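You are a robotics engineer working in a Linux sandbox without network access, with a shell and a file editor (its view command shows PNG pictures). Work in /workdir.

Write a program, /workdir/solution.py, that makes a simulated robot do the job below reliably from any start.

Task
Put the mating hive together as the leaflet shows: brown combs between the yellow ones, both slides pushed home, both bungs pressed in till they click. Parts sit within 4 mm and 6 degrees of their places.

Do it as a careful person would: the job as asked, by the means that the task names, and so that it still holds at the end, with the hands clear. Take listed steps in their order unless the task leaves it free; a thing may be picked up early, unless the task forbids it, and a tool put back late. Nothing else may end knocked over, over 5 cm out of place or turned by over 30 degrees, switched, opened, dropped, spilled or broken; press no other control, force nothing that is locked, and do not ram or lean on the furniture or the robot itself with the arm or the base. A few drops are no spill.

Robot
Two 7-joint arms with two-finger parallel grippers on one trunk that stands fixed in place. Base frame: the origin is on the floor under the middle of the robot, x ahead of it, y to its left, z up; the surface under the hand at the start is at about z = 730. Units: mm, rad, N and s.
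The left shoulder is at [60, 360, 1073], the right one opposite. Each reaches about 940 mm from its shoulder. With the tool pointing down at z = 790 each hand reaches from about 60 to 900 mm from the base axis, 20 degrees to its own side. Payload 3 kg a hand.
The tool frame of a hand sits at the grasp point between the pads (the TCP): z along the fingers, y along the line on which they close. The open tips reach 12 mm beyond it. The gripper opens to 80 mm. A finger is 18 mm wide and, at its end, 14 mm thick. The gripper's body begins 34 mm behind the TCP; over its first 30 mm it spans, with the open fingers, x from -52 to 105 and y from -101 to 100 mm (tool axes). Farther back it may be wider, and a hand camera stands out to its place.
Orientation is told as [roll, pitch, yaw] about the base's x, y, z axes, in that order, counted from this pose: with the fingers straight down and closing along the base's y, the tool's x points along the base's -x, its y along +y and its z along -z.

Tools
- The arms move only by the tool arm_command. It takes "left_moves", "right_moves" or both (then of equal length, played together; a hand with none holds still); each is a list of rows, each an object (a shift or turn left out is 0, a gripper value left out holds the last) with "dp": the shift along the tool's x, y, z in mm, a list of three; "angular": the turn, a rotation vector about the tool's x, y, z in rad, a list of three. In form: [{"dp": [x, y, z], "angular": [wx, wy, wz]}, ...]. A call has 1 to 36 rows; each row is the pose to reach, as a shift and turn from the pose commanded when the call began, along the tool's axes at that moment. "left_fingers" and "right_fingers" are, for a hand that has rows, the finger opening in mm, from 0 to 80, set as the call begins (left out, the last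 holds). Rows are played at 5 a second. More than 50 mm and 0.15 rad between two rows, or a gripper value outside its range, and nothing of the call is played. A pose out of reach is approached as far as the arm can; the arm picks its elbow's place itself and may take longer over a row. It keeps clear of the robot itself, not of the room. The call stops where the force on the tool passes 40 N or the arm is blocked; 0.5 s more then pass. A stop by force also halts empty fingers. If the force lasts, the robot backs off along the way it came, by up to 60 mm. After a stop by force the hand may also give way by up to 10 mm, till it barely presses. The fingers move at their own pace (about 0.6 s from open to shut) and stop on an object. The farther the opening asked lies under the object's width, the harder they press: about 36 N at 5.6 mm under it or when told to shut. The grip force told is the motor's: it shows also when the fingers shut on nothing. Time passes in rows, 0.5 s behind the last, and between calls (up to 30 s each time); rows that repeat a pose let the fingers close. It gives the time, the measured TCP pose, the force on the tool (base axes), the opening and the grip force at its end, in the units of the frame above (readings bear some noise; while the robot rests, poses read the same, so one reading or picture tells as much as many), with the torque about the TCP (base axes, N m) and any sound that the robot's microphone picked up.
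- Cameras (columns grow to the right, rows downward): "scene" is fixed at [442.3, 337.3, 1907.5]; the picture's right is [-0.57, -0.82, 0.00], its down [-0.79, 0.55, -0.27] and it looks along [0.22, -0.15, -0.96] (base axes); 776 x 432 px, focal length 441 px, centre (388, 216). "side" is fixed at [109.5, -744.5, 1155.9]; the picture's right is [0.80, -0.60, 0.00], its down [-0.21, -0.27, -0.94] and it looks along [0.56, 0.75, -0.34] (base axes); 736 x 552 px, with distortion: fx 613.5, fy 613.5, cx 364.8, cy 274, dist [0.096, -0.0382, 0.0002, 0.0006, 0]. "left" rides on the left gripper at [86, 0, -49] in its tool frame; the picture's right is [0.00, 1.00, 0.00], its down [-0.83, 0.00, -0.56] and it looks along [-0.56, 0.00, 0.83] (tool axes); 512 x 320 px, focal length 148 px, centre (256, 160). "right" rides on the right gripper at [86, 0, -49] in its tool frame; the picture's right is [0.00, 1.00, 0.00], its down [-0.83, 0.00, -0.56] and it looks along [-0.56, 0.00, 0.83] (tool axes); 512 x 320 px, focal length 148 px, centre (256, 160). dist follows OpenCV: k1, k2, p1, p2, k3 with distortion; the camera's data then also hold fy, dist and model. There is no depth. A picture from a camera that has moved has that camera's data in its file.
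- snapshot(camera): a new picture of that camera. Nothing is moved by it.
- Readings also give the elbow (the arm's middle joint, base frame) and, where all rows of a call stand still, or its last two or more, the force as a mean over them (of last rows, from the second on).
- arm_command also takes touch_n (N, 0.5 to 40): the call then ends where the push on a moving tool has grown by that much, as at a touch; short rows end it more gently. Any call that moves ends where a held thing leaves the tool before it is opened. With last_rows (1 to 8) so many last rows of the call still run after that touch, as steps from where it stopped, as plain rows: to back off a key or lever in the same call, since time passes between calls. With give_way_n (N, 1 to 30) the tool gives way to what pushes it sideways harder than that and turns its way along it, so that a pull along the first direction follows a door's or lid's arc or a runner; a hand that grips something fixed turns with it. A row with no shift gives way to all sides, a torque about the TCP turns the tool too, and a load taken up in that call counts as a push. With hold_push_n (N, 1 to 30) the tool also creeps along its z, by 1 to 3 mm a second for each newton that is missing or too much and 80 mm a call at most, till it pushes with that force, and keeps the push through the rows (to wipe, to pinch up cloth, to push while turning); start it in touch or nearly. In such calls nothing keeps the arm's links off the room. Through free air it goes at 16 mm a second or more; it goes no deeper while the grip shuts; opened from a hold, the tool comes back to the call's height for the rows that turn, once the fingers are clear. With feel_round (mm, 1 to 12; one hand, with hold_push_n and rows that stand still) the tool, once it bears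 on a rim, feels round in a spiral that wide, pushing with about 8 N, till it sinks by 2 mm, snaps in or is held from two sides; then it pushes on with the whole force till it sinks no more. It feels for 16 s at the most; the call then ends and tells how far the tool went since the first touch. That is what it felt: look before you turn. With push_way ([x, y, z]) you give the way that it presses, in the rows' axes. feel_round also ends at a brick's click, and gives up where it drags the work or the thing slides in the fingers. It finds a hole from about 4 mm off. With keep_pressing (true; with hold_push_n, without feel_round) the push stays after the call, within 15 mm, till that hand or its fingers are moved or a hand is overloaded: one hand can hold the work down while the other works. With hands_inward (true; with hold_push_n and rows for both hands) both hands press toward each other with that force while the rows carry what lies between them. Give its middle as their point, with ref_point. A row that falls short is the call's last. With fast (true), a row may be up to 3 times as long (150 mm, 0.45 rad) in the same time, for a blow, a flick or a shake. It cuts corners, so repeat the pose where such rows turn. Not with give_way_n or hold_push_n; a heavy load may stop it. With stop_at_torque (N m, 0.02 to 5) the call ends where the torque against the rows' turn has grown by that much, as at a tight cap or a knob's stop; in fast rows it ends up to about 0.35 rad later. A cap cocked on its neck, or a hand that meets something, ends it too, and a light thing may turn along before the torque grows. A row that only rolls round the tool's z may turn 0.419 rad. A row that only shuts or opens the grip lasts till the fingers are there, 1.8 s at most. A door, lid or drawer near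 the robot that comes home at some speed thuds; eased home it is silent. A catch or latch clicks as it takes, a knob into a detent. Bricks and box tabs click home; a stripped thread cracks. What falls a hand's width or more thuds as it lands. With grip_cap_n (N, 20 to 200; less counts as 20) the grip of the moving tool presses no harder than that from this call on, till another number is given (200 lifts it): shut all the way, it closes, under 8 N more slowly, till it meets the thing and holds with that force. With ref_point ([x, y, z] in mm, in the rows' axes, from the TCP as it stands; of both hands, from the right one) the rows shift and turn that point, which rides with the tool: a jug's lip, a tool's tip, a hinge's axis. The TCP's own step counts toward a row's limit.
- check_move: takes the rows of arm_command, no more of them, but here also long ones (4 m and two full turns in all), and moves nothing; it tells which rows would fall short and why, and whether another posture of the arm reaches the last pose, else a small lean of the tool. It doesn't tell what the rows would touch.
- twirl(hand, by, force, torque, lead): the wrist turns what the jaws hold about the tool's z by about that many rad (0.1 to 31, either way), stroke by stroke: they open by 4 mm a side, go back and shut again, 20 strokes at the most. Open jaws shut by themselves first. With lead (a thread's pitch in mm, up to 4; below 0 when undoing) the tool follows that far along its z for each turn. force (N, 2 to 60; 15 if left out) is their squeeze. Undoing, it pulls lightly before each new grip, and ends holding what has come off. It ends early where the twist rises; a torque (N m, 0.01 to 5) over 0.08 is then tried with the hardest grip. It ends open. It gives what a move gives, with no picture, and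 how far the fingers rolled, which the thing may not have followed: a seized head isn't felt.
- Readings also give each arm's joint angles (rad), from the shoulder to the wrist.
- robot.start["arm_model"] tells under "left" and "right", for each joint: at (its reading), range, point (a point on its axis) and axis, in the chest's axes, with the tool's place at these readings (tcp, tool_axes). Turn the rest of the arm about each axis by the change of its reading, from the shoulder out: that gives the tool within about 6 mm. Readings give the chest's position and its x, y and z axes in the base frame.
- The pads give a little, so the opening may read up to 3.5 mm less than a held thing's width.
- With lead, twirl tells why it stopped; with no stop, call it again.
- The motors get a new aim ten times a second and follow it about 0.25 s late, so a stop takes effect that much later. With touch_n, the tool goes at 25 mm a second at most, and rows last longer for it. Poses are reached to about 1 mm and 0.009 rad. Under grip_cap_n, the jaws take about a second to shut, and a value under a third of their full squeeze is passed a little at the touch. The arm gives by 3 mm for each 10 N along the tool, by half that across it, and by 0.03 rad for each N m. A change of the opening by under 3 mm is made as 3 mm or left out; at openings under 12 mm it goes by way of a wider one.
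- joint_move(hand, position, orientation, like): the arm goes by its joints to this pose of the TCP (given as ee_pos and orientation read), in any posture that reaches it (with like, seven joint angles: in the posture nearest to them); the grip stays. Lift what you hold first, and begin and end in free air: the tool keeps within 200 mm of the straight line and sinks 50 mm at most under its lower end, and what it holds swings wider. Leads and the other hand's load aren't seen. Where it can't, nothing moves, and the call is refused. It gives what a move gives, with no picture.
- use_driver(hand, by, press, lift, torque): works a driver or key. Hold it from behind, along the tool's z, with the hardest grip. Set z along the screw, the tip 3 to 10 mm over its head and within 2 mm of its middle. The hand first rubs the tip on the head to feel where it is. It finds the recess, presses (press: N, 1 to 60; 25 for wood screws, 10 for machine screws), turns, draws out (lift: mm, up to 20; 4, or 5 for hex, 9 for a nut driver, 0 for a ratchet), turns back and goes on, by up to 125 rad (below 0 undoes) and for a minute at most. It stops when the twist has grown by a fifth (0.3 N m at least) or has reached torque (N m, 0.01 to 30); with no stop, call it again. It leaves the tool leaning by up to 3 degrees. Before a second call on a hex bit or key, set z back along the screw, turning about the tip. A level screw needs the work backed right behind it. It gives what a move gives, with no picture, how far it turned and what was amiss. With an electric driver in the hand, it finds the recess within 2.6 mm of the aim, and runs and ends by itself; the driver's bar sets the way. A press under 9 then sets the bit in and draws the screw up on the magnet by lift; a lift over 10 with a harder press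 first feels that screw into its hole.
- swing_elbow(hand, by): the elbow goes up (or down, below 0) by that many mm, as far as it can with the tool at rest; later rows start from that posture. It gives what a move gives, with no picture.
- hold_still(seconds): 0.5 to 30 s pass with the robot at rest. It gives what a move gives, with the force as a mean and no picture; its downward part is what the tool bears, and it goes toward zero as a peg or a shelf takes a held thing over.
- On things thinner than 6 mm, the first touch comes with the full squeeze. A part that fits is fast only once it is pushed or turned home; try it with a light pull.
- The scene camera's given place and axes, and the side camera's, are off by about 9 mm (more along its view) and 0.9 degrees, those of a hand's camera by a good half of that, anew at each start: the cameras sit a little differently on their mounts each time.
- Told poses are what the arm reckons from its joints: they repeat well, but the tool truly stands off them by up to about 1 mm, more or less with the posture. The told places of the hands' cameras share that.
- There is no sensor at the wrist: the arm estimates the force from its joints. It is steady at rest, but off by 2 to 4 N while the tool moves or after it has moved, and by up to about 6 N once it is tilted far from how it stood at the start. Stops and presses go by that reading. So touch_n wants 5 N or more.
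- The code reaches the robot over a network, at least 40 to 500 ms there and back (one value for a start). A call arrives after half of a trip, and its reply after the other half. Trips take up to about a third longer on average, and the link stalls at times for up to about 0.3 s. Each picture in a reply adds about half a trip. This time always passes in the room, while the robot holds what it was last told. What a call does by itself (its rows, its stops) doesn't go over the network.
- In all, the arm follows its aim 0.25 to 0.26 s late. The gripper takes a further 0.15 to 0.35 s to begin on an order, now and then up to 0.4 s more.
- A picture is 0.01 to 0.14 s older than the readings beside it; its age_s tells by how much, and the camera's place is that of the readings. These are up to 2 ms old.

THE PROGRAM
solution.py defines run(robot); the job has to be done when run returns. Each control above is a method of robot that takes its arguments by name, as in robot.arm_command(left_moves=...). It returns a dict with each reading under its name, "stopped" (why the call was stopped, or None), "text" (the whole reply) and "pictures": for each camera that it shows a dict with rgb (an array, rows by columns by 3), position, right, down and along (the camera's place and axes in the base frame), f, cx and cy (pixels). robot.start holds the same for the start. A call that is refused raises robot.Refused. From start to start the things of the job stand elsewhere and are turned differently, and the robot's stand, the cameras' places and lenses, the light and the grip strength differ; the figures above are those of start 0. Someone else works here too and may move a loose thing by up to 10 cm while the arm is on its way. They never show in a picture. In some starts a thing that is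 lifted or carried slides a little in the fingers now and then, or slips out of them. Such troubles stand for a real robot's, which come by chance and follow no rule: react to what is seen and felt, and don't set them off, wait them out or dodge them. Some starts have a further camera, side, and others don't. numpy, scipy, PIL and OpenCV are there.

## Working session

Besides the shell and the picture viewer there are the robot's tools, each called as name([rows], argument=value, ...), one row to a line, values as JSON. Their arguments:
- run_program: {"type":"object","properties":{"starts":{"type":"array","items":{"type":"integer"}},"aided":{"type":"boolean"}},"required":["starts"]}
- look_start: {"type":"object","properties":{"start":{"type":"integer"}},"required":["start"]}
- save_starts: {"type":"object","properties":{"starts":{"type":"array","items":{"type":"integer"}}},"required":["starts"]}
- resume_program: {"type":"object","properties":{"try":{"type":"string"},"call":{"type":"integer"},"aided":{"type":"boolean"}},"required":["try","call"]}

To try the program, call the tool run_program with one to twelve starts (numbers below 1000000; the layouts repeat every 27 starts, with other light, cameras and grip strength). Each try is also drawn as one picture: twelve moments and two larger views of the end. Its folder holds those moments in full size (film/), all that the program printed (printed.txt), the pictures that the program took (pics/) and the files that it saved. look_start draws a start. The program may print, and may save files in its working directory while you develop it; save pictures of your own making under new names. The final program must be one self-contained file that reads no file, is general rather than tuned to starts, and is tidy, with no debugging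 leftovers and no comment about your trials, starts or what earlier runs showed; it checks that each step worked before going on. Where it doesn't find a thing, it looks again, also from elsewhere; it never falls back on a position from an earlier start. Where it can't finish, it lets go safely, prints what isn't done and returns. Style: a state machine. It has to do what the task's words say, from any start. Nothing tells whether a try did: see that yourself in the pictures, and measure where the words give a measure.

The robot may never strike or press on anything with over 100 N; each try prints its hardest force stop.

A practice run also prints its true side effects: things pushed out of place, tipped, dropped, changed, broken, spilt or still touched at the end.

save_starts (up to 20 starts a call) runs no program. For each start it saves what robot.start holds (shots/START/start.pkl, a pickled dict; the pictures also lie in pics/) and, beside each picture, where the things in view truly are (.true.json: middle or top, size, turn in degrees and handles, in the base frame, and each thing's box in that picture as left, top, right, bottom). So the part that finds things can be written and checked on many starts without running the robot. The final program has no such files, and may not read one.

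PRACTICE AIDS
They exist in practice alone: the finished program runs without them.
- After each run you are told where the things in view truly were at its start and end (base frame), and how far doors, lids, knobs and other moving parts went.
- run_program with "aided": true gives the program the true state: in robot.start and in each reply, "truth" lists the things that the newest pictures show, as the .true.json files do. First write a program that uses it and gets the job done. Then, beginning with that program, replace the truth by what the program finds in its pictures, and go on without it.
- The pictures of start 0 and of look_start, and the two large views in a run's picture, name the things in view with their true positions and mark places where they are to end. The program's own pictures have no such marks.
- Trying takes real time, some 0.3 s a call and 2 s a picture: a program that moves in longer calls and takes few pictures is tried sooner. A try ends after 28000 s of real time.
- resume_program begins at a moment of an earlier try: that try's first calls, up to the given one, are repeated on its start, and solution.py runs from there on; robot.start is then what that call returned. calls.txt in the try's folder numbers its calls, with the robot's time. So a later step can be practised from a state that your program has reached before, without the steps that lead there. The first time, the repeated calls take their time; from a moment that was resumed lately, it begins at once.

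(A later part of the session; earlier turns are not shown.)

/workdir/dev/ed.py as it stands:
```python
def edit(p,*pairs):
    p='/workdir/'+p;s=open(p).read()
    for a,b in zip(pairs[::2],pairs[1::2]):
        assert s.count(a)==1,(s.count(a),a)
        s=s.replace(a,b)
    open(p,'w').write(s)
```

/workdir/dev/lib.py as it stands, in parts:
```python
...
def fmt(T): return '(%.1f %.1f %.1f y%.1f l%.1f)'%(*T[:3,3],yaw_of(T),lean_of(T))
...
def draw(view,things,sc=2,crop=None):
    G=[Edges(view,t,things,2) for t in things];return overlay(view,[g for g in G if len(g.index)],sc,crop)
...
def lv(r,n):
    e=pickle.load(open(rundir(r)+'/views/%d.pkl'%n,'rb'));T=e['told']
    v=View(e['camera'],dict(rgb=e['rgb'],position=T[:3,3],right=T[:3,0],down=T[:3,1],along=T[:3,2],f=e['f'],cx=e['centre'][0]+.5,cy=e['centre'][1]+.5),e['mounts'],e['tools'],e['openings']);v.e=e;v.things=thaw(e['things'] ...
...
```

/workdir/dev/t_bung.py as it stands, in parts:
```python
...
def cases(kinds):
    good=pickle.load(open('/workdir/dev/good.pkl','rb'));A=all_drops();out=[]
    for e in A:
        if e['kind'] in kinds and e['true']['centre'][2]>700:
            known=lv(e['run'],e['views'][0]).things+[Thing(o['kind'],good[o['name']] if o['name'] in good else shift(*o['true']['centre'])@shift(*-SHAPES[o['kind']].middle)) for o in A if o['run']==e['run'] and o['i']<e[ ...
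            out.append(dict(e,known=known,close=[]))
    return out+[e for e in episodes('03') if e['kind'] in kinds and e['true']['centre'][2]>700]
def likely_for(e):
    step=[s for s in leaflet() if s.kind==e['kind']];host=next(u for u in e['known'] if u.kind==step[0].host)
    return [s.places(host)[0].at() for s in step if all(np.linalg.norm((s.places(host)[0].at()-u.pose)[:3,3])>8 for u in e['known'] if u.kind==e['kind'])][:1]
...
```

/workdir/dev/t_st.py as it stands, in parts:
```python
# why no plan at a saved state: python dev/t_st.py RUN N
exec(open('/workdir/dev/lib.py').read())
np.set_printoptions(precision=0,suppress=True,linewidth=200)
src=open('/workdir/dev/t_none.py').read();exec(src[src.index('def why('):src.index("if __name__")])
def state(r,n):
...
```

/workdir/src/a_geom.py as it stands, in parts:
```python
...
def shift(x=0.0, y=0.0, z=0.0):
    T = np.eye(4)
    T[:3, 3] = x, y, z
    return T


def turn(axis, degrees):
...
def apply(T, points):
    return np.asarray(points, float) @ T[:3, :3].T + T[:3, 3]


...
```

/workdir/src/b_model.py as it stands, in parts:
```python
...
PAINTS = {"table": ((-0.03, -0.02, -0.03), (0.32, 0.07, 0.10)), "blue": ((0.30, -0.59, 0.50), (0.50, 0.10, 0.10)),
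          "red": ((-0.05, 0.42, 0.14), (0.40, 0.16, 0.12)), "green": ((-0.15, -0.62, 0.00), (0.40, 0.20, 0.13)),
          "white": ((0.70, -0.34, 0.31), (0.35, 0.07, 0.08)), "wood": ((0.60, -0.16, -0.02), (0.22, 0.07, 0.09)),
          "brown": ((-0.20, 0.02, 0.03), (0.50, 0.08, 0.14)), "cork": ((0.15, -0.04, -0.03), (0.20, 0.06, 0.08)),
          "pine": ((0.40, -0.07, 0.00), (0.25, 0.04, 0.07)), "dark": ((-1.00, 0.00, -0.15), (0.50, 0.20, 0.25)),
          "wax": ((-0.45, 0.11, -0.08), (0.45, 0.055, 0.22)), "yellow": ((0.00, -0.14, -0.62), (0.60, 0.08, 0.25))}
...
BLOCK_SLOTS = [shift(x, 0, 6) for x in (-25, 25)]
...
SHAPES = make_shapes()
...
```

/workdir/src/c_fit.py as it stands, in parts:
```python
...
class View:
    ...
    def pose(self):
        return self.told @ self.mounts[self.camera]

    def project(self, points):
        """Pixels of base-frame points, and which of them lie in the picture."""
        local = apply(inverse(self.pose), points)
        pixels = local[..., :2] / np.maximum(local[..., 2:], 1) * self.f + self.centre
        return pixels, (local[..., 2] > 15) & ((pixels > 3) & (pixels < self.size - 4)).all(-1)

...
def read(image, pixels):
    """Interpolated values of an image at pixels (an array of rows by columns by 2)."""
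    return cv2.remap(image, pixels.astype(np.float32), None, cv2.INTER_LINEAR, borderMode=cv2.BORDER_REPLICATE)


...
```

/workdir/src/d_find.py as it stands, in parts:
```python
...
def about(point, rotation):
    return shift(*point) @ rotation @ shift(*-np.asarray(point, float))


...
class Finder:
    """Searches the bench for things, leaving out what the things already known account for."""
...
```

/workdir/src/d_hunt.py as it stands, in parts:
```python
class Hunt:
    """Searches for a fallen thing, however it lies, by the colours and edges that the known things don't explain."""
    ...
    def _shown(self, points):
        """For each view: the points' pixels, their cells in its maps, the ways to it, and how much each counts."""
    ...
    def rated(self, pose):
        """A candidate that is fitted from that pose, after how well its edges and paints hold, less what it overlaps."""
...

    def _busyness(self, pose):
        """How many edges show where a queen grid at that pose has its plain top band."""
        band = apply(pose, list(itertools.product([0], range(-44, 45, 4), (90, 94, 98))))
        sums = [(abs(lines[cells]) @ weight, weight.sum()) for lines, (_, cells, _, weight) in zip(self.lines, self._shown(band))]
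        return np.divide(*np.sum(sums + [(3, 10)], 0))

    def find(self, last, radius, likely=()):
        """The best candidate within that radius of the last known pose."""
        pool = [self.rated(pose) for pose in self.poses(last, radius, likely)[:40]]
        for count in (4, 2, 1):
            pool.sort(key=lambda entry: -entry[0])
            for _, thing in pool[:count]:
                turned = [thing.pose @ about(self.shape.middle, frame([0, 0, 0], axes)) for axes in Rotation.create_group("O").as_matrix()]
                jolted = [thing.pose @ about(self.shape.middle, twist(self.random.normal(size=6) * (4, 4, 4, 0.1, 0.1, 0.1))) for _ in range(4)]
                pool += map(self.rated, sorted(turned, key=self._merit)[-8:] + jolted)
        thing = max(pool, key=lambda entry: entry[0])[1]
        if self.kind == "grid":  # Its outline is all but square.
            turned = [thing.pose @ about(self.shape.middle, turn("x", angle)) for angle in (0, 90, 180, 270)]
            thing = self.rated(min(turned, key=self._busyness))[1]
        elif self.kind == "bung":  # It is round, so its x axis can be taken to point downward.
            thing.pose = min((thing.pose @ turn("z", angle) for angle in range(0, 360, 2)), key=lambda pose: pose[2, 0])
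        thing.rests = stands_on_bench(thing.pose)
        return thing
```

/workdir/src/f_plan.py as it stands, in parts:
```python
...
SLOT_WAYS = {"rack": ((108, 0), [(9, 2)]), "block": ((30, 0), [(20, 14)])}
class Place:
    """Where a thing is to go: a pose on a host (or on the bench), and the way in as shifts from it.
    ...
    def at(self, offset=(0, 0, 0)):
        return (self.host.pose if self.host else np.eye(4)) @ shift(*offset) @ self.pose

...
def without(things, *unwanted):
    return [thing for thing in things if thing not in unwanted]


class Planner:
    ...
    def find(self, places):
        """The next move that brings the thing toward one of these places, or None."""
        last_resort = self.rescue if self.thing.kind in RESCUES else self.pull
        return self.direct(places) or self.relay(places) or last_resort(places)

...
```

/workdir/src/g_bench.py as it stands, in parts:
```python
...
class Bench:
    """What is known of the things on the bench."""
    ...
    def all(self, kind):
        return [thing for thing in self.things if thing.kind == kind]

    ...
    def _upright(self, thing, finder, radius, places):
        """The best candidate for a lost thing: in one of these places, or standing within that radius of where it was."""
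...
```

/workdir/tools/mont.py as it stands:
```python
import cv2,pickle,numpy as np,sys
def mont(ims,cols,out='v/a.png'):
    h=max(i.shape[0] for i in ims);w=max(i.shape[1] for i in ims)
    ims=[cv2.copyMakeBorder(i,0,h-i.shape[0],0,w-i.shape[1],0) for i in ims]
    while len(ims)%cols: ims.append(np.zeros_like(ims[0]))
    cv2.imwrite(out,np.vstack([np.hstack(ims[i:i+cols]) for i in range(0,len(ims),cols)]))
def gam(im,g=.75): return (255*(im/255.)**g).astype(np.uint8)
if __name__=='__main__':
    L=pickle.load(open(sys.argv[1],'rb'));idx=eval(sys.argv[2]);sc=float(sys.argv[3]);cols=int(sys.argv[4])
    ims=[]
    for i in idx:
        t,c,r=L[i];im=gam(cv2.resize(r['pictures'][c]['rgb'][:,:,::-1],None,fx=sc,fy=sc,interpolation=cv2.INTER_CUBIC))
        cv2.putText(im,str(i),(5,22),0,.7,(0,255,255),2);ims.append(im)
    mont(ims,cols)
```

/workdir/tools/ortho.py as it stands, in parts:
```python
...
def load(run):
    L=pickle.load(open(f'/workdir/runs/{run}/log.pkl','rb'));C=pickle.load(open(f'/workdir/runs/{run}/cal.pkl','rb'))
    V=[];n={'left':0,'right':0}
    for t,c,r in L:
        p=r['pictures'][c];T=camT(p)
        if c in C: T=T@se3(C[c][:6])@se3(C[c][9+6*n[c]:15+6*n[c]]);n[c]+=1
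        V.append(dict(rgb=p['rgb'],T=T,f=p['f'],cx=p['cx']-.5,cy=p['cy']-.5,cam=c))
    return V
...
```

run_program(starts=[20,22,24], aided=true)

```text
start 20: the program ran to its end; ended at 825 s after 318 calls; force stops 0; side effects: none; picture: runs/031_start20/film.png
truly, at the start (base frame, mm): hive body middle [835.0, 6.0, 792.0], turned -74.0 degrees; floor slide middle [616.0, 13.0, 740.0], turned -91.0 degrees; entrance slide middle [727.0, -204.0, 772.0], turned -103.0 degrees; queen grid middle [712.0, -267.0, 788.0], turned -103.0 degrees; syrup feeder middle [645.0, -458.0, 779.0], turned 144.0 degrees; foundation frame middle [603.0, 270.0, 794.0], turned -97.0 degrees; comb frame middle [618.0, 389.0, 794.0], turned -97.0 degrees; comb frame middle [608.0, 309.0, 794.0], turned -97.0 degrees; comb frame middle [598.0, 230.0, 794.0], turned -97.0 degrees; foundation frame middle [613.0, 349.0, 794.0], turned -97.0 degrees; crown board middle [793.0, 378.0, 743.0], turned -90.0 degrees; hive roof middle [947.0, -361.0, 775.0], turned 73.0 degrees; cork bung middle [569.0, -357.0, 741.0], turned 161.0 degrees; cork bung middle [757.0, -394.0, 741.0], turned 28.0 degrees; frame rack middle [608.0, 309.0, 783.0], turned -97.0 degrees; slotted block middle [718.0, -241.0, 743.0], turned -103.0 degrees
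truly, at the end (base frame, mm): hive body middle [790.0, 6.0, 792.0], turned -90.0 degrees; floor slide middle [616.0, 13.0, 740.0], turned -91.0 degrees; entrance slide middle [727.0, -204.0, 772.0], turned -103.0 degrees; queen grid middle [789.0, -72.0, 800.0], turned -90.0 degrees; syrup feeder middle [790.0, -110.0, 797.0], turned 90.0 degrees; foundation frame middle [603.0, 270.0, 794.0], turned -97.0 degrees; comb frame middle [618.0, 389.0, 794.0], turned -97.0 degrees; comb frame middle [608.0, 309.0, 794.0], turned -97.0 degrees; comb frame middle [598.0, 230.0, 794.0], turned -97.0 degrees; foundation frame middle [613.0, 349.0, 794.0], turned -97.0 degrees; crown board middle [792.0, -9.0, 868.0], turned -90.0 degrees; hive roof middle [947.0, -361.0, 775.0], turned 73.0 degrees; cork bung middle [792.0, 71.0, 866.0], turned -176.0 degrees; cork bung middle [806.0, -248.0, 741.0], turned 39.0 degrees; frame rack middle [608.0, 309.0, 783.0], turned -97.0 degrees; slotted block middle [718.0, -240.0, 743.0], turned -103.0 degrees

start 22: the program ran to its end; ended at 851 s after 326 calls; force stops 0; side effects: none; picture: runs/031_start22/film.png
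truly, at the start (base frame, mm): hive body middle [828.0, 25.0, 792.0], turned -86.0 degrees; floor slide middle [627.0, 56.0, 740.0], turned -81.0 degrees; entrance slide middle [672.0, -151.0, 735.0], turned -89.0 degrees; queen grid middle [655.0, -266.0, 788.0], turned -102.0 degrees; syrup feeder middle [613.0, -502.0, 779.0], turned 115.0 degrees; foundation frame middle [600.0, 283.0, 794.0], turned -94.0 degrees; comb frame middle [608.0, 403.0, 794.0], turned -94.0 degrees; comb frame middle [603.0, 323.0, 794.0], turned -94.0 degrees; comb frame middle [597.0, 243.0, 794.0], turned -94.0 degrees; foundation frame middle [606.0, 363.0, 794.0], turned -94.0 degrees; crown board middle [817.0, 373.0, 743.0], turned -66.0 degrees; hive roof middle [899.0, -330.0, 775.0], turned -116.0 degrees; cork bung middle [565.0, -365.0, 741.0], turned -137.0 degrees; cork bung middle [632.0, -362.0, 741.0], turned -23.0 degrees; slotted block middle [660.0, -240.0, 743.0], turned -102.0 degrees; frame rack middle [603.0, 323.0, 783.0], turned -94.0 degrees
truly, at the end (base frame, mm): hive body middle [809.0, 15.0, 792.0], turned -90.0 degrees; floor slide middle [627.0, 56.0, 740.0], turned -81.0 degrees; entrance slide middle [672.0, -151.0, 735.0], turned -89.0 degrees; queen grid middle [809.0, -63.0, 800.0], turned -90.0 degrees; syrup feeder middle [809.0, -99.0, 797.0], turned 89.0 degrees; foundation frame middle [600.0, 283.0, 794.0], turned -94.0 degrees; comb frame middle [608.0, 403.0, 794.0], turned -94.0 degrees; comb frame middle [603.0, 323.0, 794.0], turned -94.0 degrees; comb frame middle [597.0, 243.0, 794.0], turned -94.0 degrees; foundation frame middle [606.0, 363.0, 794.0], turned -94.0 degrees; crown board middle [810.0, -5.0, 868.0], turned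 -91.0 degrees; hive roof middle [899.0, -330.0, 775.0], turned -116.0 degrees; cork bung middle [811.0, 75.0, 866.0], turned 162.0 degrees; cork bung middle [809.0, -85.0, 867.0], turned 58.0 degrees; frame rack middle [603.0, 323.0, 783.0], turned -94.0 degrees; slotted block middle [660.0, -240.0, 743.0], turned -102.0 degrees

start 24: the program ran to its end; ended at 264 s after 136 calls; force stops 9, the hardest at 40 N; side effects: hive grid is still touched; picture: runs/031_start24/film.png
truly, at the start (base frame, mm): hive body middle [850.0, 46.0, 792.0], turned -93.0 degrees; floor slide middle [649.0, -21.0, 740.0], turned -103.0 degrees; entrance slide middle [672.0, -205.0, 772.0], turned -73.0 degrees; queen grid middle [690.0, -266.0, 788.0], turned -73.0 degrees; syrup feeder middle [728.0, -492.0, 779.0], turned 55.0 degrees; foundation frame middle [597.0, 234.0, 794.0], turned -90.0 degrees; comb frame middle [598.0, 354.0, 794.0], turned -90.0 degrees; comb frame middle [597.0, 274.0, 794.0], turned -90.0 degrees; comb frame middle [597.0, 194.0, 794.0], turned -90.0 degrees; foundation frame middle [598.0, 314.0, 794.0], turned -90.0 degrees; crown board middle [827.0, 362.0, 743.0], turned -89.0 degrees; hive roof middle [928.0, -286.0, 775.0], turned -178.0 degrees; cork bung middle [615.0, -420.0, 741.0], turned -20.0 degrees; cork bung middle [712.0, -341.0, 741.0], turned -31.0 degrees; slotted block middle [682.0, -241.0, 743.0], turned -73.0 degrees; frame rack middle [597.0, 274.0, 783.0], turned -90.0 degrees
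truly, at the end (base frame, mm): hive body middle [823.0, -2.0, 792.0], turned -100.0 degrees; floor slide middle [649.0, -21.0, 740.0], turned -103.0 degrees; entrance slide middle [666.0, -191.0, 772.0], turned -72.0 degrees; queen grid middle [671.0, -273.0, 808.0], turned -74.0 degrees; syrup feeder middle [728.0, -492.0, 779.0], turned 55.0 degrees; foundation frame middle [597.0, 234.0, 794.0], turned -90.0 degrees; comb frame middle [598.0, 354.0, 794.0], turned -90.0 degrees; comb frame middle [597.0, 274.0, 794.0], turned -90.0 degrees; comb frame middle [597.0, 194.0, 794.0], turned -90.0 degrees; foundation frame middle [598.0, 314.0, 794.0], turned -90.0 degrees; crown board middle [827.0, 362.0, 743.0], turned -89.0 degrees; hive roof middle [928.0, -286.0, 775.0], turned -178.0 degrees; cork bung middle [615.0, -420.0, 741.0], turned -20.0 degrees; cork bung middle [712.0, -341.0, 741.0], turned -31.0 degrees; slotted block middle [678.0, -226.0, 743.0], turned -72.0 degrees; frame rack middle [597.0, 274.0, 783.0], turned -90.0 degrees
```

```bash
cd /workdir; dev/sd 031 170; dev/lg 031_start24 40 70
```

```text
== /workdir/runs/031_start20/log.txt
#68 GRIP feeder: the feeder isnt where it was
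#70    TRUE [(feeder, [645.0, -458.0, 779.0], 144.0, 0)]
#72    fallen v[77, 79, 81, 83] feeder (644.7 -458.5 730.0 y144.4 l0.0) m0.77 w0.73 p1.22 err[-0.3 -0.5  0.2] yaw144/144 tilt0 True
#83    plan feeder right (644.7 -458.5 730.0 y144.4 l0.0) -> (788.4 -108.1 747.0 y89.6 l0.0) grip [ 0.  0. 92.] tilt 8
#135 DROP bung 10 28 [ 561. -238.  889.]
#142    TRUE [(bung, [536.0, -240.0, 741.0], 152.0, 0), (bung, [757.0, -394.0, 741.0], 28.0, 0)]
#147    fallen v[149, 151, 153, 155] bung (535.1 -240.2 730.0 y0.1 l0.0) m0.73 w0.61 p0.74 err[-0.9 -0.2  0.2] yaw0/152 tilt0 True
#147    fallen v[158, 160, 162, 164] bung (535.3 -240.2 730.0 y-0.1 l0.0) m0.70 w0.65 p0.73 err[-0.7 -0.2  0.2] yaw0/152 tilt0 True
#164    plan bung left (535.3 -240.2 730.0 y-0.1 l0.0) -> (790.9 68.1 855.8 y29.7 l0.0) grip [ 0.  0. 25.] tilt 15
#168 DROP bung 8 24 [ 578. -188.  889.]
#175    TRUE [(bung, [562.0, -209.0, 741.0], 154.0, 0), (bung, [757.0, -394.0, 741.0], 28.0, 0)]
#180    fallen v[183, 187, 189, 191] bung (560.6 -208.9 730.0 y-0.1 l0.0) m0.74 w0.62 p0.84 err[-1.4  0.1  0.2] yaw0/154 tilt0 True
#180    fallen v[194, 196, 198, 200] bung (560.9 -209.1 730.0 y0.1 l0.0) m0.69 w0.63 p0.93 err[-1.1 -0.1  0.2] yaw0/154 tilt0 True
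#200    plan bung left (560.9 -209.1 730.0 y0.1 l0.0) -> (790.9 68.1 855.8 y29.7 l0.0) grip [ 0.  0. 25.] tilt 15
#236 GRIP bung 2: the bung isnt where it was
#238    TRUE [(bung, [792.0, 71.0, 866.0], -176.0, 0), (bung, [817.0, -363.0, 741.0], 26.0, 0)]
#240    fallen v[244, 246, 248, 250] bung (815.5 -363.7 730.0 y0.2 l0.0) m0.68 w0.57 p0.79 err[-1.5 -0.7  0.2] yaw0/26 tilt0 True
#240    fallen v[253, 255, 257, 259] bung (815.7 -363.2 730.0 y0.6 l0.0) m0.72 w0.65 p0.77 err[-1.3 -0.2  0.2] yaw0/26 tilt0 True
#259    plan bung right (815.7 -363.2 730.0 y0.6 l0.0) -> (790.9 -90.1 853.3 y29.7 l0.3) grip [ 0.  0. 23.] tilt 0
#262 DROP bung 11 18 [ 802. -214.  886.]
#269    TRUE [(bung, [792.0, 71.0, 866.0], -176.0, 0), (bung, [806.0, -248.0, 741.0], 39.0, 0)]
#274    fallen v[276, 278, 280, 282] bung (804.4 -248.7 730.0 y0.0 l0.0) m0.78 w0.63 p0.86 err[-1.6 -0.7  0.2] yaw0/39 tilt0 True
#274    fallen v[285, 287, 289, 291] bung (804.7 -248.6 730.0 y-0.1 l0.0) m0.75 w0.69 p0.87 err[-1.3 -0.6  0.2] yaw0/39 tilt0 True
#291 PLAN bung 2: no way to do it
#291    TRUE [(bung, [792.0, 71.0, 866.0], -176.0, 0), (bung, [806.0, -248.0, 741.0], 39.0, 0)]
#293 PLAN bung 2: no way to do it
#293    TRUE [(bung, [792.0, 71.0, 866.0], -176.0, 0), (bung, [806.0, -248.0, 741.0], 39.0, 0)]
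#318 PLAN bung 2: no way to do it
#318 GIVEN UP bung 2
== /workdir/runs/031_start22/log.txt
#114 DROP bung 5 29 [ 564. -367.  887.]
#121    TRUE [(bung, [566.0, -366.0, 741.0], -137.0, 0), (bung, [632.0, -362.0, 741.0], -23.0, 0)]
#126    fallen v[128, 130, 132, 134] bung (564.7 -366.3 730.0 y0.4 l0.0) m0.61 w0.49 p0.82 err[-1.3 -0.3  0.2] yaw0/-137 tilt0 True
#126    fallen v[137, 139, 141, 143] bung (565.2 -366.6 730.0 y0.7 l0.0) m0.61 w0.57 p0.74 err[-0.8 -0.6  0.2] yaw0/-137 tilt0 True
#143    plan bung right (565.2 -366.6 730.0 y0.7 l0.0) -> (809.1 75.2 855.2 y-60.2 l0.1) grip [ 0.  0. 26.] tilt 28
#146 DROP bung 5 28 [ 565. -366.  886.]
#153    TRUE [(bung, [566.0, -367.0, 741.0], -138.0, 0), (bung, [632.0, -362.0, 741.0], -23.0, 0)]
#158    fallen v[160, 162, 164, 166] bung (564.4 -367.6 730.0 y0.3 l0.0) m0.61 w0.47 p0.83 err[-1.6 -0.6  0.2] yaw0/-138 tilt0 True
#158    fallen v[169, 171, 173, 175] bung (564.6 -368.2 730.0 y2.0 l0.0) m0.62 w0.58 p0.78 err[-1.4 -1.2  0.2] yaw2/-138 tilt0 True
#175    plan bung right (564.6 -368.2 730.0 y2.0 l0.0) -> (809.1 75.2 855.2 y-60.2 l0.1) grip [ 0.  0. 26.] tilt 28
#210 DROP bung 10 21 [ 692. -268.  889.]
#217    TRUE [(bung, [808.0, 74.0, 866.0], 163.0, 0), (bung, [682.0, -267.0, 767.0], -3.0, 0)]
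#222    fallen v[224, 226, 228, 230] bung (681.9 -269.1 756.5 y151.0 l3.9) m0.66 w0.60 p0.63 err[-0.7 -1.7  0.7] yaw150/-3 tilt0 True
#222    fallen v[233, 235, 237, 239] bung (680.9 -269.0 756.2 y149.9 l1.1) m0.66 w0.60 p0.82 err[-1.2 -1.8  0.4] yaw149/-3 tilt0 True
#239    plan crown right (807.1 -4.9 855.3 y-90.0 l0.5) -> (807.9 -1.3 855.0 y-90.1 l0.0) grip [ 0.  0. 24.] tilt 20
#266 DROP bung 5 15 [ 695. -249.  890.]
#273    TRUE [(bung, [812.0, 75.0, 866.0], 162.0, 0), (bung, [692.0, -252.0, 767.0], -1.0, 0)]
#278    fallen v[280, 282, 284, 286] bung (692.2 -252.3 756.6 y-148.7 l2.4) m0.69 w0.60 p0.78 err[-0.2 -0.5  0.8] yaw-148/-1 tilt0 True
#278    fallen v[289, 291, 293, 295] bung (691.8 -253.2 755.7 y-148.8 l2.0) m0.66 w0.59 p0.94 err[-0.6 -1.2 -0.1] yaw-148/-1 tilt0 True
#295    plan bung right (691.8 -253.2 755.7 y-148.8 l2.0) -> (809.3 -85.3 856.9 y-90.7 l0.4) grip [ 0.  0. 25.] tilt 15
== /workdir/runs/031_start24/log.txt
#45 CARRY queen grid: the right arm stopped: stopped in row 4 (right hand): the held thing left the tool; the commanded pose is now the measured one
#47    TRUE [(grid, [673.0, -273.0, 788.0], -73.0, 4)]
#51    fallen v[53, 55, 57, 59] grid (622.9 -287.8 786.5 y-73.3 l90.0) m0.72 w0.67 p1.31 err[-0.3  0.1 -1.5] yaw-73/-73 tilt4 True
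#59    plan grid right (622.9 -287.8 786.5 y-73.3 l90.0) -> (728.2 -201.1 790.0 y106.8 l90.0) grip [  0. -48.  52.] tilt 0
#69 INSERT queen grid: the right arm stopped: stopped in row 4 (right hand): TOUCH
#85    TRUE [(grid, [668.0, -207.0, 808.0], 107.0, 0)]
#87 CARRY queen grid: the right arm stopped: stopped in row 10 (right hand): the force on the tool passed its limit at 40 N (the readings are from after the stop); the co
#90    TRUE [(grid, [674.0, -275.0, 808.0], -73.0, 3)]
#92 CARRY queen grid: the right arm stopped: stopped in row 4 (right hand): the force on the tool passed its limit at 40 N (the readings are from after the stop); the com
#94    TRUE [(grid, [673.0, -274.0, 808.0], -73.0, 3)]
#96 CARRY queen grid: the right arm stopped: stopped in row 4 (right hand): the force on the tool passed its limit at 40 N (the readings are from after the stop); the com
#98    TRUE [(grid, [673.0, -275.0, 808.0], -73.0, 4)]
#100 CARRY queen grid: the right arm stopped: stopped in row 4 (right hand): the force on the tool passed its limit at 40 N (the readings are from after the stop); the co
#102    TRUE [(grid, [673.0, -274.0, 808.0], -73.0, 3)]
#104 CARRY queen grid: the right arm stopped: stopped in row 4 (right hand): the force on the tool passed its limit at 40 N (the readings are from after the stop); the co
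#106    TRUE [(grid, [673.0, -274.0, 808.0], -73.0, 3)]
#108 CARRY queen grid: the right arm stopped: stopped in row 4 (right hand): the force on the tool passed its limit at 40 N (the readings are from after the stop); the co
#110    TRUE [(grid, [674.0, -275.0, 808.0], -73.0, 3)]
#112 CARRY queen grid: the right arm stopped: stopped in row 4 (right hand): the force on the tool passed its limit at 40 N (the readings are from after the stop); the co
#114    TRUE [(grid, [673.0, -274.0, 808.0], -73.0, 3)]
#116 CARRY queen grid: the right arm stopped: stopped in row 4 (right hand): the force on the tool passed its limit at 40 N (the readings are from after the stop); the co
#118    TRUE [(grid, [673.0, -274.0, 808.0], -73.0, 4)]
#122 INSERT queen grid: the right arm stopped: stopped in row 4 (right hand): TOUCH
#125    TRUE [(grid, [675.0, -275.0, 808.0], -73.0, 4)]
#129 INSERT queen grid: the right arm stopped: stopped in row 4 (right hand): TOUCH
#132    TRUE [(grid, [673.0, -273.0, 808.0], -73.0, 3)]
#134 CARRY queen grid: the right arm stopped: stopped in row 4 (right hand): the force on the tool passed its limit at 40 N (the readings are from after the stop); the co
#134     if D.tr>900 or self.step.setbacks>CFG.get(sb,4): raise SystemError(WATCHDOG)
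#134 SystemError: WATCHDOG
GRIP [queen grid] #41 106s cpu23
     #42 108s r 6r  [691.3, -267.4, 860.1] F[0.7, -0.2, 0.2] op24.0  
   see v[43] block m0.71 w0.49 n186 g0.9 d[0.9 0.4 0. ] 0.0deg err[ 3.6  0.9 -0.2] yaw106/-73 tilt0
   see v[43] grid m0.72 w0.52 n98 g0.7 d[-0.8 -0.4 -0.1] 0.3deg err[ 0.7 -0.4 -0.4] yaw106/-73 tilt2
     #44 112s r 13r {touch_n: 9} [691.0, -267.2, 832.1] F[1.4, -1.1, -0.4] op24.0  
     #45 114s r 4r {fingers: 0.0} [691.0, -267.2, 832.2] F[1.4, -1.0, 0.0] op4.0  
CARRY [queen grid] #45 114s cpu23
     #46 116s r 8r  [691.2, -267.3, 853.6] F[-0.5, -0.9, -1.0] op4.0  
     #47 118s r 17r  [691.0, -267.2, 920.5] F[-0.2, 1.2, -0.7] op0.0 [stopped in row 4 (right hand): the held thing left the tool; the commanded pose is now the measured one] 
queen grid: the right arm stopped: stopped in row 4 (right hand): the held thing left the tool; the commanded pose is now the measured one
RECOVER [queen grid] #47 118s cpu23
   TRUE [(grid, [673.0, -273.0, 788.0], -73.0, 4)]
     #49 119s r 4r {fingers: 0.0} [691.1, -267.0, 920.7] F[-0.4, 1.4, -0.4] op0.0  
     #50 121s r 4r {fingers: 30.0} [691.1, -267.0, 920.7] F[-0.4, 1.4, -0.4] op30.0  
     #51 124s r 8r  [691.1, -267.2, 990.9] F[0.4, -0.9, -0.9] op30.0  
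SEARCH [queen grid] #51 124s cpu23
   fallen v[53, 55, 57, 59] grid (622.9 -287.8 786.5 y-73.3 l90.0) m0.72 w0.67 p1.31 err[-0.3  0.1 -1.5] yaw-73/-73 tilt4 True
   found grid (622.9 -287.8 786.5 y-73.3 l90.0) m0.72 w0.67 err[-0.3  0.1 -1.5] yaw-73/-73 tilt4
CHOOSE [queen grid] #59 141s cpu32
PLAN [queen grid] #59 141s cpu32
   plan grid right (622.9 -287.8 786.5 y-73.3 l90.0) -> (728.2 -201.1 790.0 y106.8 l90.0) grip [  0. -48.  52.] tilt 0
APPROACH [queen grid] #59 141s cpu34
     #60 159s r 33r {fingers: 26.0} [673.5, -276.3, 904.1] F[0.6, 0.8, 0.4] op25.6  
   see v[61, 62] grid m0.80 w0.61 n111 g1.1 d[ 1.7  0.4 -1.4] 1.8deg err[ 1.4  0.5 -2.9] yaw-73/-73 tilt4
GRIP [queen grid] #62 159s cpu34
     #63 161s r 6r  [673.8, -275.4, 860.7] F[-0.3, 0.2, -1.0] op25.6  
   see v[64] grid m0.83 w0.53 n111 g0.7 d[-3.2 -1.1  1.8] 1.3deg err[-1.8 -0.6 -1.1] yaw-73/-73 tilt4
     #65 165s r 14r {touch_n: 9} [672.3, -276.7, 835.0] F[-0.7, 0.1, -0.5] op25.6  
     #66 167s r 4r {fingers: 0.0} [672.3, -276.5, 835.2] F[-0.8, 0.7, 0.4] op3.2  
CARRY [queen grid] #66 167s cpu34
     #67 169s r 8r  [672.3, -276.4, 857.1] F[-0.4, 0.6, 0.0] op3.2  
     #68 177s r 36r  [676.4, -224.0, 927.4] F[-0.5, -0.4, -0.6] op3.2  
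     #69 180s r 9r  [678.0, -215.9, 868.3] F[0.1, 0.2, -0.8] op3.2  
INSERT [queen grid] #69 180s cpu34
   see v[70, 71] grid(held) m0.72 w0.56 n100 g0.6 d[-0.5  1.2  0.3] 0.4deg err[ 1.4 -0.9 -1.4] yaw106/107 tilt1
   see v[70, 71] block m0.74 w0.65 n225 g1.2 d[-5.9 -0.2  0. ] 0.3deg err[-1.3 -1.2 -0.2] yaw107/-73 tilt0
     #72 182s r 6r {touch_n: 9} [672.1, -216.1, 862.5] F[-0.7, -0.4, -0.4] op3.2  
     #73 183s r 2r {touch_n: 9} [672.0, -216.1, 862.5] F[-0.8, -0.4, -0.3] op3.2  
   see v[74, 75] grid(held) m0.72 w0.57 n96 g0.6 d[0. 0. 0.] 0.0deg err[ 1.9 -0.9 -1.2] yaw107/107 tilt1
   see v[74, 75] block m0.73 w0.64 n239 g1.1 d[-0.7  2.4 -0. ] 0.2deg err[-0.9 -1.8 -0.2] yaw107/-73 tilt0
     #76 185s r 3r {touch_n: 9} [671.2, -212.9, 862.2] F[-1.4, -1.3, 0.2] op3.2  
   see v[77, 78] grid(held) m0.73 w0.58 n98 g0.6 d[-0. -0.  0.] 0.0deg err[ 1.9 -0.5 -1.5] yaw107/107 tilt1
   see v[77, 78] block m0.74 w0.65 n251 g1.1 d[-0.7  3.6  0. ] 0.2deg err[-0.6 -1.3 -0.2] yaw107/-73 tilt0
     #79 187s r 3r {touch_n: 9} [669.9, -209.7, 863.3] F[-1.5, -1.8, 0.5] op3.2  
   see v[80, 81] grid(held) m0.74 w0.59 n96 g0.6 d[ 0.  0. -0.] 0.0deg err[ 1.6 -0.3 -1.4] yaw107/107 tilt1
   see v[80, 81] block m0.75 w0.67 n244 g1.1 d[-1.1  3.   0. ] 0.1deg err[-0.7 -1.2 -0.2] yaw107/-73 tilt0
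     #82 190s r 12r {touch_n: 8} [669.7, -206.6, 855.2] F[-0.9, -0.9, 5.5] op3.2  
   see v[83, 84] grid(held) m0.74 w0.62 n93 g0.6 d[ 0.  0. -0.] 0.0deg err[ 2.  -0.5 -1.5] yaw107/107 tilt0
   see v[83, 84] block m0.75 w0.67 n244 g1.0 d[-1.3  3.1  0. ] 0.0deg err[-1.  -1.1 -0.2] yaw107/-73 tilt0
     #85 192s r 5r {touch_n: 10} [669.8, -205.8, 855.2] F[-0.1, -0.1, 3.1] op3.2 [stopped in row 4 (right hand): TOUCH] 
queen grid: the right arm stopped: stopped in row 4 (right hand): the force on the tool changed by as much as was asked; the commanded pose now lies on the rows line, as far along as the tool got
RECOVER [queen grid] #85 192s cpu34
   TRUE [(grid, [668.0, -207.0, 808.0], 107.0, 0)]
     #87 194s r 4r {fingers: 0.0} [669.6, -206.7, 855.2] F[0.4, -0.2, 3.3] op3.2  
CARRY [queen grid] #87 194s cpu35
     #88 196s r 8r  [669.7, -207.9, 876.3] F[-2.1, 0.4, -0.9] op3.2  
     #89 204s r 36r  [671.1, -270.0, 935.3] F[-0.9, -1.4, -0.9] op3.2  
     #90 207s r 10r  [672.8, -278.1, 855.1] F[-0.9, -0.6, 1.8] op3.2 [stopped in row 10 (right hand): the force on the tool passed its limit at 40 N (the readings are from after the stop); the command
queen grid: the right arm stopped: stopped in row 10 (right hand): the force on the tool passed its limit at 40 N (the readings are from after the stop); the commanded pose is now the measured one
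RECOVER [queen grid] #90 207s cpu35
   TRUE [(grid, [674.0, -275.0, 808.0], -73.0, 3)]
     #92 208s r 4r {fingers: 0.0} [672.8, -277.9, 855.1] F[-0.8, -0.6, -0.1] op3.2  
CARRY [queen grid] #92 208s cpu35
     #93 211s r 8r  [672.6, -278.0, 876.8] F[0.4, -1.5, -0.4] op3.2  
     #94 212s r 4r  [672.2, -277.1, 854.9] F[-0.8, -0.6, -0.9] op3.2 [stopped in row 4 (right hand): the force on the tool passed its limit at 40 N (the readings are from after the stop); the commande
queen grid: the right arm stopped: stopped in row 4 (right hand): the force on the tool passed its limit at 40 N (the readings are from after the stop); the commanded pose is now the measured one
RECOVER [queen grid] #94 212s cpu35
   TRUE [(grid, [673.0, -274.0, 808.0], -73.0, 3)]
     #96 214s r 4r {fingers: 0.0} [672.2, -277.1, 854.9] F[-1.1, -0.5, -1.1] op3.2  
CARRY [queen grid] #96 214s cpu35
```

```bash
cd /workdir && cat > dev/x8.py <<'E'
exec(open('/workdir/dev/lib.py').read())
V=[lv('031_start24',n) for n in (53,55,57,59)];th=V[0].things;B=Bench();B.things=th
g=B.all('grid')[0];blk=B.all('block')[0];print(fmt(g.pose),g.host)
pl=[Place(blk,s,*SLOT_WAYS['block']) for s in BLOCK_SLOTS]
f=Finder(V,without(B.standing,g));u=B._upright(g,f,200,pl);print(fmt(u.pose),u.match,u.weakest,u.paint,u.host)
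H=Hunt('grid',V,f.known);t=H.find(g.pose,200,[p.at() for p in pl]+[u.pose]);print(fmt(t.pose),t.match,t.weakest,t.paint)
for a in (0,90,180,270):
    p=u.pose@about(g.shape.middle,turn('x',a));r,t=H.rated(p);print(a,H._busyness(p),r,t.match,t.weakest,t.paint,fmt(t.pose))
cv2.imwrite('v/a.png',np.vstack([np.hstack([cv2.resize(draw(v,[u],3,25),(500,400)) for v in V[k:k+2]]) for k in (0,2)]))
E
OMP_NUM_THREADS=1 python dev/x8.py; python dev/t_st.py 031_start20 291 | cut -c1-400
```

```text
(690.0 -264.3 824.1 y106.7 l1.8) None
(691.7 -266.9 736.0 y106.2 l2.2) 0.5843834853667055 0.3828180529911449 0.5487982987513086 <__main__.Thing object at 0x7f64541e68a0>
(622.8 -287.8 786.6 y-73.3 l90.1) 0.7212948285566673 0.6719839871034857 1.3090066453093565
0 0.5528804223211369 2.195681195003614 0.5980485836974345 0.36063040043465305 0.9197951616634281 (690.1 -265.6 736.2 y106.3 l3.2)
90 0.49032127493446903 2.11761885688425 0.60452187740344 0.3460646277686081 0.8544351314586139 (639.2 -282.6 787.2 y105.9 l91.1)
180 0.7399253216201558 2.07426378553072 0.597654608932274 0.3864246751519425 0.7309470055800609 (692.5 -271.2 839.9 y105.9 l177.8)
270 0.6632651996999438 2.1066738808867247 0.5772097143477053 0.350477254187052 0.9211503032403231 (739.3 -253.7 786.1 y106.5 l89.8)
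== bung (804.7 -248.6 730.0 y-0.1 l0.0) [ 805. -249.  741.] x-axis [10. -0.  0.] y [ 0. 10.  0.] z [-0. -0. 10.] True
[('roof', array([ 946., -361.])), ('block', array([ 717., -241.])), ('grid', array([790., -73.])), ('gate', array([ 726., -204.])), ('feeder', array([ 789., -107.]))]
  takes Counter({'finger-block': 24, 'palm-body': 10})
  takes Counter({'finger-block': 31, 'palm-body': 10})
  begin []
  rests 36 Counter()
   endings [('l', 33.6, 0), ('l', 33.6, 0), ('l', 33.6, 0), ('l', 33.6, 0), ('l', 33.6, 0), ('l', 33.6, 0), ('r', 33.6, 42), ('r', 33.6, 48), ('l', 33.6, 14), ('l', 33.6, 14), ('l', 33.6, 14), ('l', 33.6, 14), ('r', 33.6, 14), ('r', 33.6, 14), ('r', 33.6, 14), ('r', 33.6, 14), ('r', 33.6, 14), ('r', 33.6, 14), ('r', 33.6, 14), ('r', 33.6, 14), ('l', 33.6, 14), ('r', 33.6, 0), ('r', 33.6, 0), ('r',
   mid 60 Counter()
```

```bash
cd /workdir && cat >> dev/x8.py <<'E'
t=H.find(g.pose,200,[u.pose])
for a in (0,90,180,270):
    p=t.pose@about(g.shape.middle,turn('x',a));r,t2=H.rated(p);print(a,H._busyness(p),r,t2.match,t2.weakest,t2.paint,fmt(t2.pose))
def crop(v,t):
    p=v.project(apply(t.pose,t.shape.corners))[0];a=np.maximum(p.min(0)-12,0).astype(int);b=(p.max(0)+12).astype(int)
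    return cv2.resize(gam(v.e['rgb'][a[1]:b[1],a[0]:b[0],::-1].copy()),(450,400),interpolation=cv2.INTER_CUBIC)
cv2.imwrite('v/a.png',np.vstack([np.hstack([crop(v,t) for v in V[k:k+2]]) for k in (0,2)]))
E
OMP_NUM_THREADS=1 python dev/x8.py | tail -4
```

```text
0 0.5490603037307662 3.462615615083014 0.7196756579294343 0.671413949717629 1.3163069409682484 (622.8 -287.8 786.6 y-73.3 l90.1)
90 0.6031674561847462 3.5416915102259883 0.7333744163766336 0.6725699691978633 1.3380140313628168 (671.8 -269.7 736.2 y-73.6 l3.9)
180 0.5624800601205048 3.3695087744106185 0.7290994689668636 0.6705194565164121 1.156685397496855 (722.3 -258.1 786.3 y-73.4 l89.8)
270 0.7963584344455467 3.4940323096517134 0.7343863728598904 0.6735812002443012 1.2855251705745268 (674.1 -276.5 840.1 y-73.5 l175.9)
```

View /workdir/v/a.png

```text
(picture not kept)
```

```bash
cd /workdir && cat dev/drops.py | head -40; cat dev/t_all.py
```

```text
exec(open('/workdir/dev/lib.py').read())
def all_drops():
    out=[]
    for d in sorted(glob.glob('/workdir/runs/029*')):
        seen=[]
        for i,e in enumerate(pickle.load(open(d+'/drops.pkl','rb'))):
            r=d.split('/')[-1];v=lv(r,e['views'][0]);known=[t.middle for t in v.things if t.kind==e['kind']]+[c for k,c in seen if k==e['kind']]
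            u=max(e['truth'],key=lambda u:min([np.linalg.norm(np.array(u['centre'])-m) for m in known]+[999]))
            e.update(run=r,i=i,true=u,name='%s.%d'%(r[9:],i),earlier=list(seen));seen.append((e['kind'],np.array(u['centre'])));out.append(e)
    return out
def crop_at(im,px,sc,w=150,h=120):
    im=cv2.copyMakeBorder(im,999,999,999,999,0);x,y=(np.clip(px,0,(512,320))*sc+999).astype(int);return np.ascontiguousarray(im[y-h:y+h,x-w:x+w])
exec(open('/workdir/dev/t_bung.py').read())
kinds=sys.argv[2].split(',') if len(sys.argv)>2 else PARTS
A=all_drops();E=cases(kinds)+[dict(e,known=lv(e['run'],e['views'][0]).things) for e in A if e['true']['centre'][2]<700 and e['kind'] in kinds]
for n,e in enumerate(E):
    if n%2!=int(sys.argv[1]):continue
    V=[lv(e['run'],k) for k in e['views']][-4:];H=Hunt(e['kind'],V,e['known']);c=np.array(e['true']['centre']);likely=likely_for(e)
    if e['kind'] in FRAMES:
        rack=next(t for t in e['known'] if t.kind=='rack');likely+=[rack.pose@s for s in RACK_SLOTS if all(np.linalg.norm((rack.pose@s-t.pose)[:3,3])>10 for t in e['known'] if t.kind in FRAMES)][:2]
    t=H.find(e['was'],200,likely);ok=np.linalg.norm(t.middle-c)<6 and abs(lean_of(t.pose)-e['true']['tilt'])<8
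    print(e['kind'][:5].ljust(5),e['name'].ljust(10),'OK ' if ok else 'BAD','m%.2f w%.2f p%.2f n%d'%(t.match,t.weakest,t.paint,t.seen),t.middle-c,'%d/%d'%(lean_of(t.pose),e['true']['tilt']),flush=True)
```

```bash
cd /workdir && cat dev/t_bung.py | head -20; python - <<'E'
exec(open('/workdir/dev/ed.py').read())
edit('src/d_hunt.py','''        """How many edges show where a queen grid at that pose has its plain top band."""
        band = apply(pose, list(itertools.product([0], range(-44, 45, 4), (90, 94, 98))))
        sums = [(abs(lines[cells]) @ weight, weight.sum()) for lines, (_, cells, _, weight) in zip(self.lines, self._shown(band))]
        return np.divide(*np.sum(sums + [(3, 10)], 0))
''','''        """How badly a queen grid at that pose fits: its bars should run along its z, and its top band be plain."""
        means = []
        for heights in (range(16, 80, 6), (90, 94, 98)):
            points = apply(pose, list(itertools.product([0], range(-40, 41, 4), heights)))
            total, weights = 0, 10
            for view, lines, (pixels, cells, ways, weight) in zip(self.views, self.lines, self._shown(points)):
                along, weight = (view.project(points + pose[:3, 2])[0] - pixels) @ [1, -1j], weight * abs(ways @ pose[:3, 0])
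                total, weights = total + (lines[cells] * along ** 2 / (abs(along) ** 2 + 1e-6)).real @ weight, weights + weight.sum()
            means.append(total / weights)
        return means[1] / 2 - means[0] - 0.05 * pose[2, 2]
''')
E
cat > dev/x9.py <<'E'
exec(open('/workdir/dev/t_bung.py').read().split("if __name__")[0])
def show(name,H,p):
    print(name,fmt(p),[round(H._busyness(p@about(SHAPES['grid'].middle,turn('x',a))),2) for a in (0,90,180,270)])
V=[lv('031_start24',n) for n in (53,55,57,59)];th=V[0].things;H=Hunt('grid',V,[t for t in th if t.kind!='grid'])
show('24',H,shift(671.8,-269.7,736.2)@turn('z',-73.6)@turn('y',3.9))
good=pickle.load(open('/workdir/dev/good.pkl','rb'))
for e in cases(['grid']):
    V=[lv(e['run'],k) for k in e['views']][-4:];H=Hunt('grid',V,e['known'])
    t=H.find(e['was'],200,likely_for(e));show(e['name']+' tilt %d %s'%(e['true']['tilt'],(t.middle-e['true']['centre']).round()),H,t.pose)
E
OMP_NUM_THREADS=1 python dev/x9.py
```

```text
__name__='x'
exec(open('/workdir/dev/cases2.py').read())
np.set_printoptions(precision=0,suppress=True,linewidth=200)
def cases(kinds):
    good=pickle.load(open('/workdir/dev/good.pkl','rb'));A=all_drops();out=[]
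    for e in A:
        if e['kind'] in kinds and e['true']['centre'][2]>700:
            known=lv(e['run'],e['views'][0]).things+[Thing(o['kind'],good[o['name']] if o['name'] in good else shift(*o['true']['centre'])@shift(*-SHAPES[o['kind']].middle)) for o in A if o['run']==e['run'] and o['i']<e['i']]
            out.append(dict(e,known=known,close=[]))
    return out+[e for e in episodes('03') if e['kind'] in kinds and e['true']['centre'][2]>700]
def likely_for(e):
    step=[s for s in leaflet() if s.kind==e['kind']];host=next(u for u in e['known'] if u.kind==step[0].host)
    return [s.places(host)[0].at() for s in step if all(np.linalg.norm((s.places(host)[0].at()-u.pose)[:3,3])>8 for u in e['known'] if u.kind==e['kind'])][:1]
if sys.argv[0].endswith('t_bung.py'):
  for n,e in enumerate(cases(['bung'])):
    if n%2!=int(sys.argv[1]):continue
    V=[lv(e['run'],k) for k in e['views']][-4:];H=Hunt('bung',V,e['known']);c=np.array(e['true']['centre'])
    pool=[H.rated(p) for p in H.poses(e['was'],200,likely_for(e))[:40]];pool.sort(key=lambda x:-x[1].paint);spots=[]
    for r,t in pool:
        if all(np.linalg.norm(t.middle-u.middle)>20 for _,u in spots):spots.append((r,t))
24 (671.8 -269.7 736.2 y-73.6 l3.9) [np.float64(-0.18), np.float64(-0.27), np.float64(0.06), np.float64(-0.21)]
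16.1 tilt 41 [ 20.  21. -55.] (784.5 -112.8 808.7 y161.2 l85.2) [np.float64(-0.24), np.float64(0.04), np.float64(-0.06), np.float64(0.09)]
19.1 tilt 122 [418.  54.  65.] (899.8 -56.0 750.5 y9.4 l14.8) [np.float64(-0.05), np.float64(0.0), np.float64(0.05), np.float64(-0.0)]
20.1 tilt 46 [ 0.  0. -2.] (751.5 -83.8 830.1 y92.5 l45.6) [np.float64(-0.54), np.float64(0.29), np.float64(-0.25), np.float64(0.17)]
24.1 tilt 90 [-0. -1. -2.] (811.2 -67.5 749.1 y41.2 l89.7) [np.float64(-0.23), np.float64(-0.02), np.float64(-0.17), np.float64(-0.02)]
4.1 tilt 90 [-1.  3.  2.] (734.1 -209.0 734.1 y1.8 l0.3) [np.float64(-0.22), np.float64(-0.09), np.float64(-0.04), np.float64(-0.14)]
8.1 tilt 46 [-1. -0. -1.] (758.0 -93.8 831.0 y99.1 l45.5) [np.float64(-0.37), np.float64(0.2), np.float64(-0.23), np.float64(-0.0)]
31.24.51 tilt 4 [-1.  0. -2.] (722.3 -258.1 786.3 y-73.4 l89.8) [np.float64(-0.27), np.float64(0.09), np.float64(-0.21), np.float64(-0.17)]
```

```bash
cd /workdir && python - <<'E'
s=open('/workdir/src/d_hunt.py').read()
i=s.index('    def _busyness(');j=s.index('    def find(')
s=s[:i]+'''    def _gaps(self, pose):
        """How far from green the colour is where a queen grid at that pose has its plain top band."""
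        band = apply(pose, list(itertools.product([0], range(-36, 37, 3), (87, 90, 93))))
        total, weights = 3.5, 10
        for view, (pixels, _, ways, weight) in zip(self.views, self._shown(band)):
            hues, weight = read(view.logs, pixels[None])[0, :, 1:], weight * (ways @ pose[:3, 0]) ** 2
            total, weights = total + np.linalg.norm(hues - PAINTS["green"][0][1:], axis=1) @ weight, weights + weight.sum()
        return total / weights

'''+s[j:]
s=s.replace('self._busyness','self._gaps')
open('/workdir/src/d_hunt.py','w').write(s)
E
sed -i 's/round(H._busyness(\(.*\)),2)/float(round(H._gaps(\1),2))/' dev/x9.py; OMP_NUM_THREADS=1 python dev/x9.py
```

```text
24 (671.8 -269.7 736.2 y-73.6 l3.9) [0.23, 0.35, 0.46, 0.31]
16.1 tilt 41 [ 18.  19. -53.] (821.4 -78.1 861.3 y160.7 l153.3) [0.29, 0.38, 0.33, 0.3]
19.1 tilt 122 [418.  54.  65.] (899.8 -56.0 750.5 y9.4 l14.8) [0.35, 0.35, 0.35, 0.35]
20.1 tilt 46 [ 0.  0. -2.] (751.5 -83.8 830.1 y92.5 l45.6) [0.28, 0.32, 0.3, 0.29]
24.1 tilt 90 [-1. -1. -2.] (829.9 34.9 749.6 y25.8 l90.3) [0.21, 0.25, 0.28, 0.22]
4.1 tilt 90 [-0.  0. -0.] (733.4 -159.5 783.8 y1.5 l89.9) [0.28, 0.31, 0.3, 0.32]
8.1 tilt 46 [-1. -0. -1.] (758.0 -93.8 831.0 y99.1 l45.5) [0.24, 0.24, 0.25, 0.25]
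31.24.51 tilt 4 [ 0. -0.  0.] (671.8 -269.8 736.3 y-73.6 l3.9) [0.24, 0.35, 0.47, 0.31]
```

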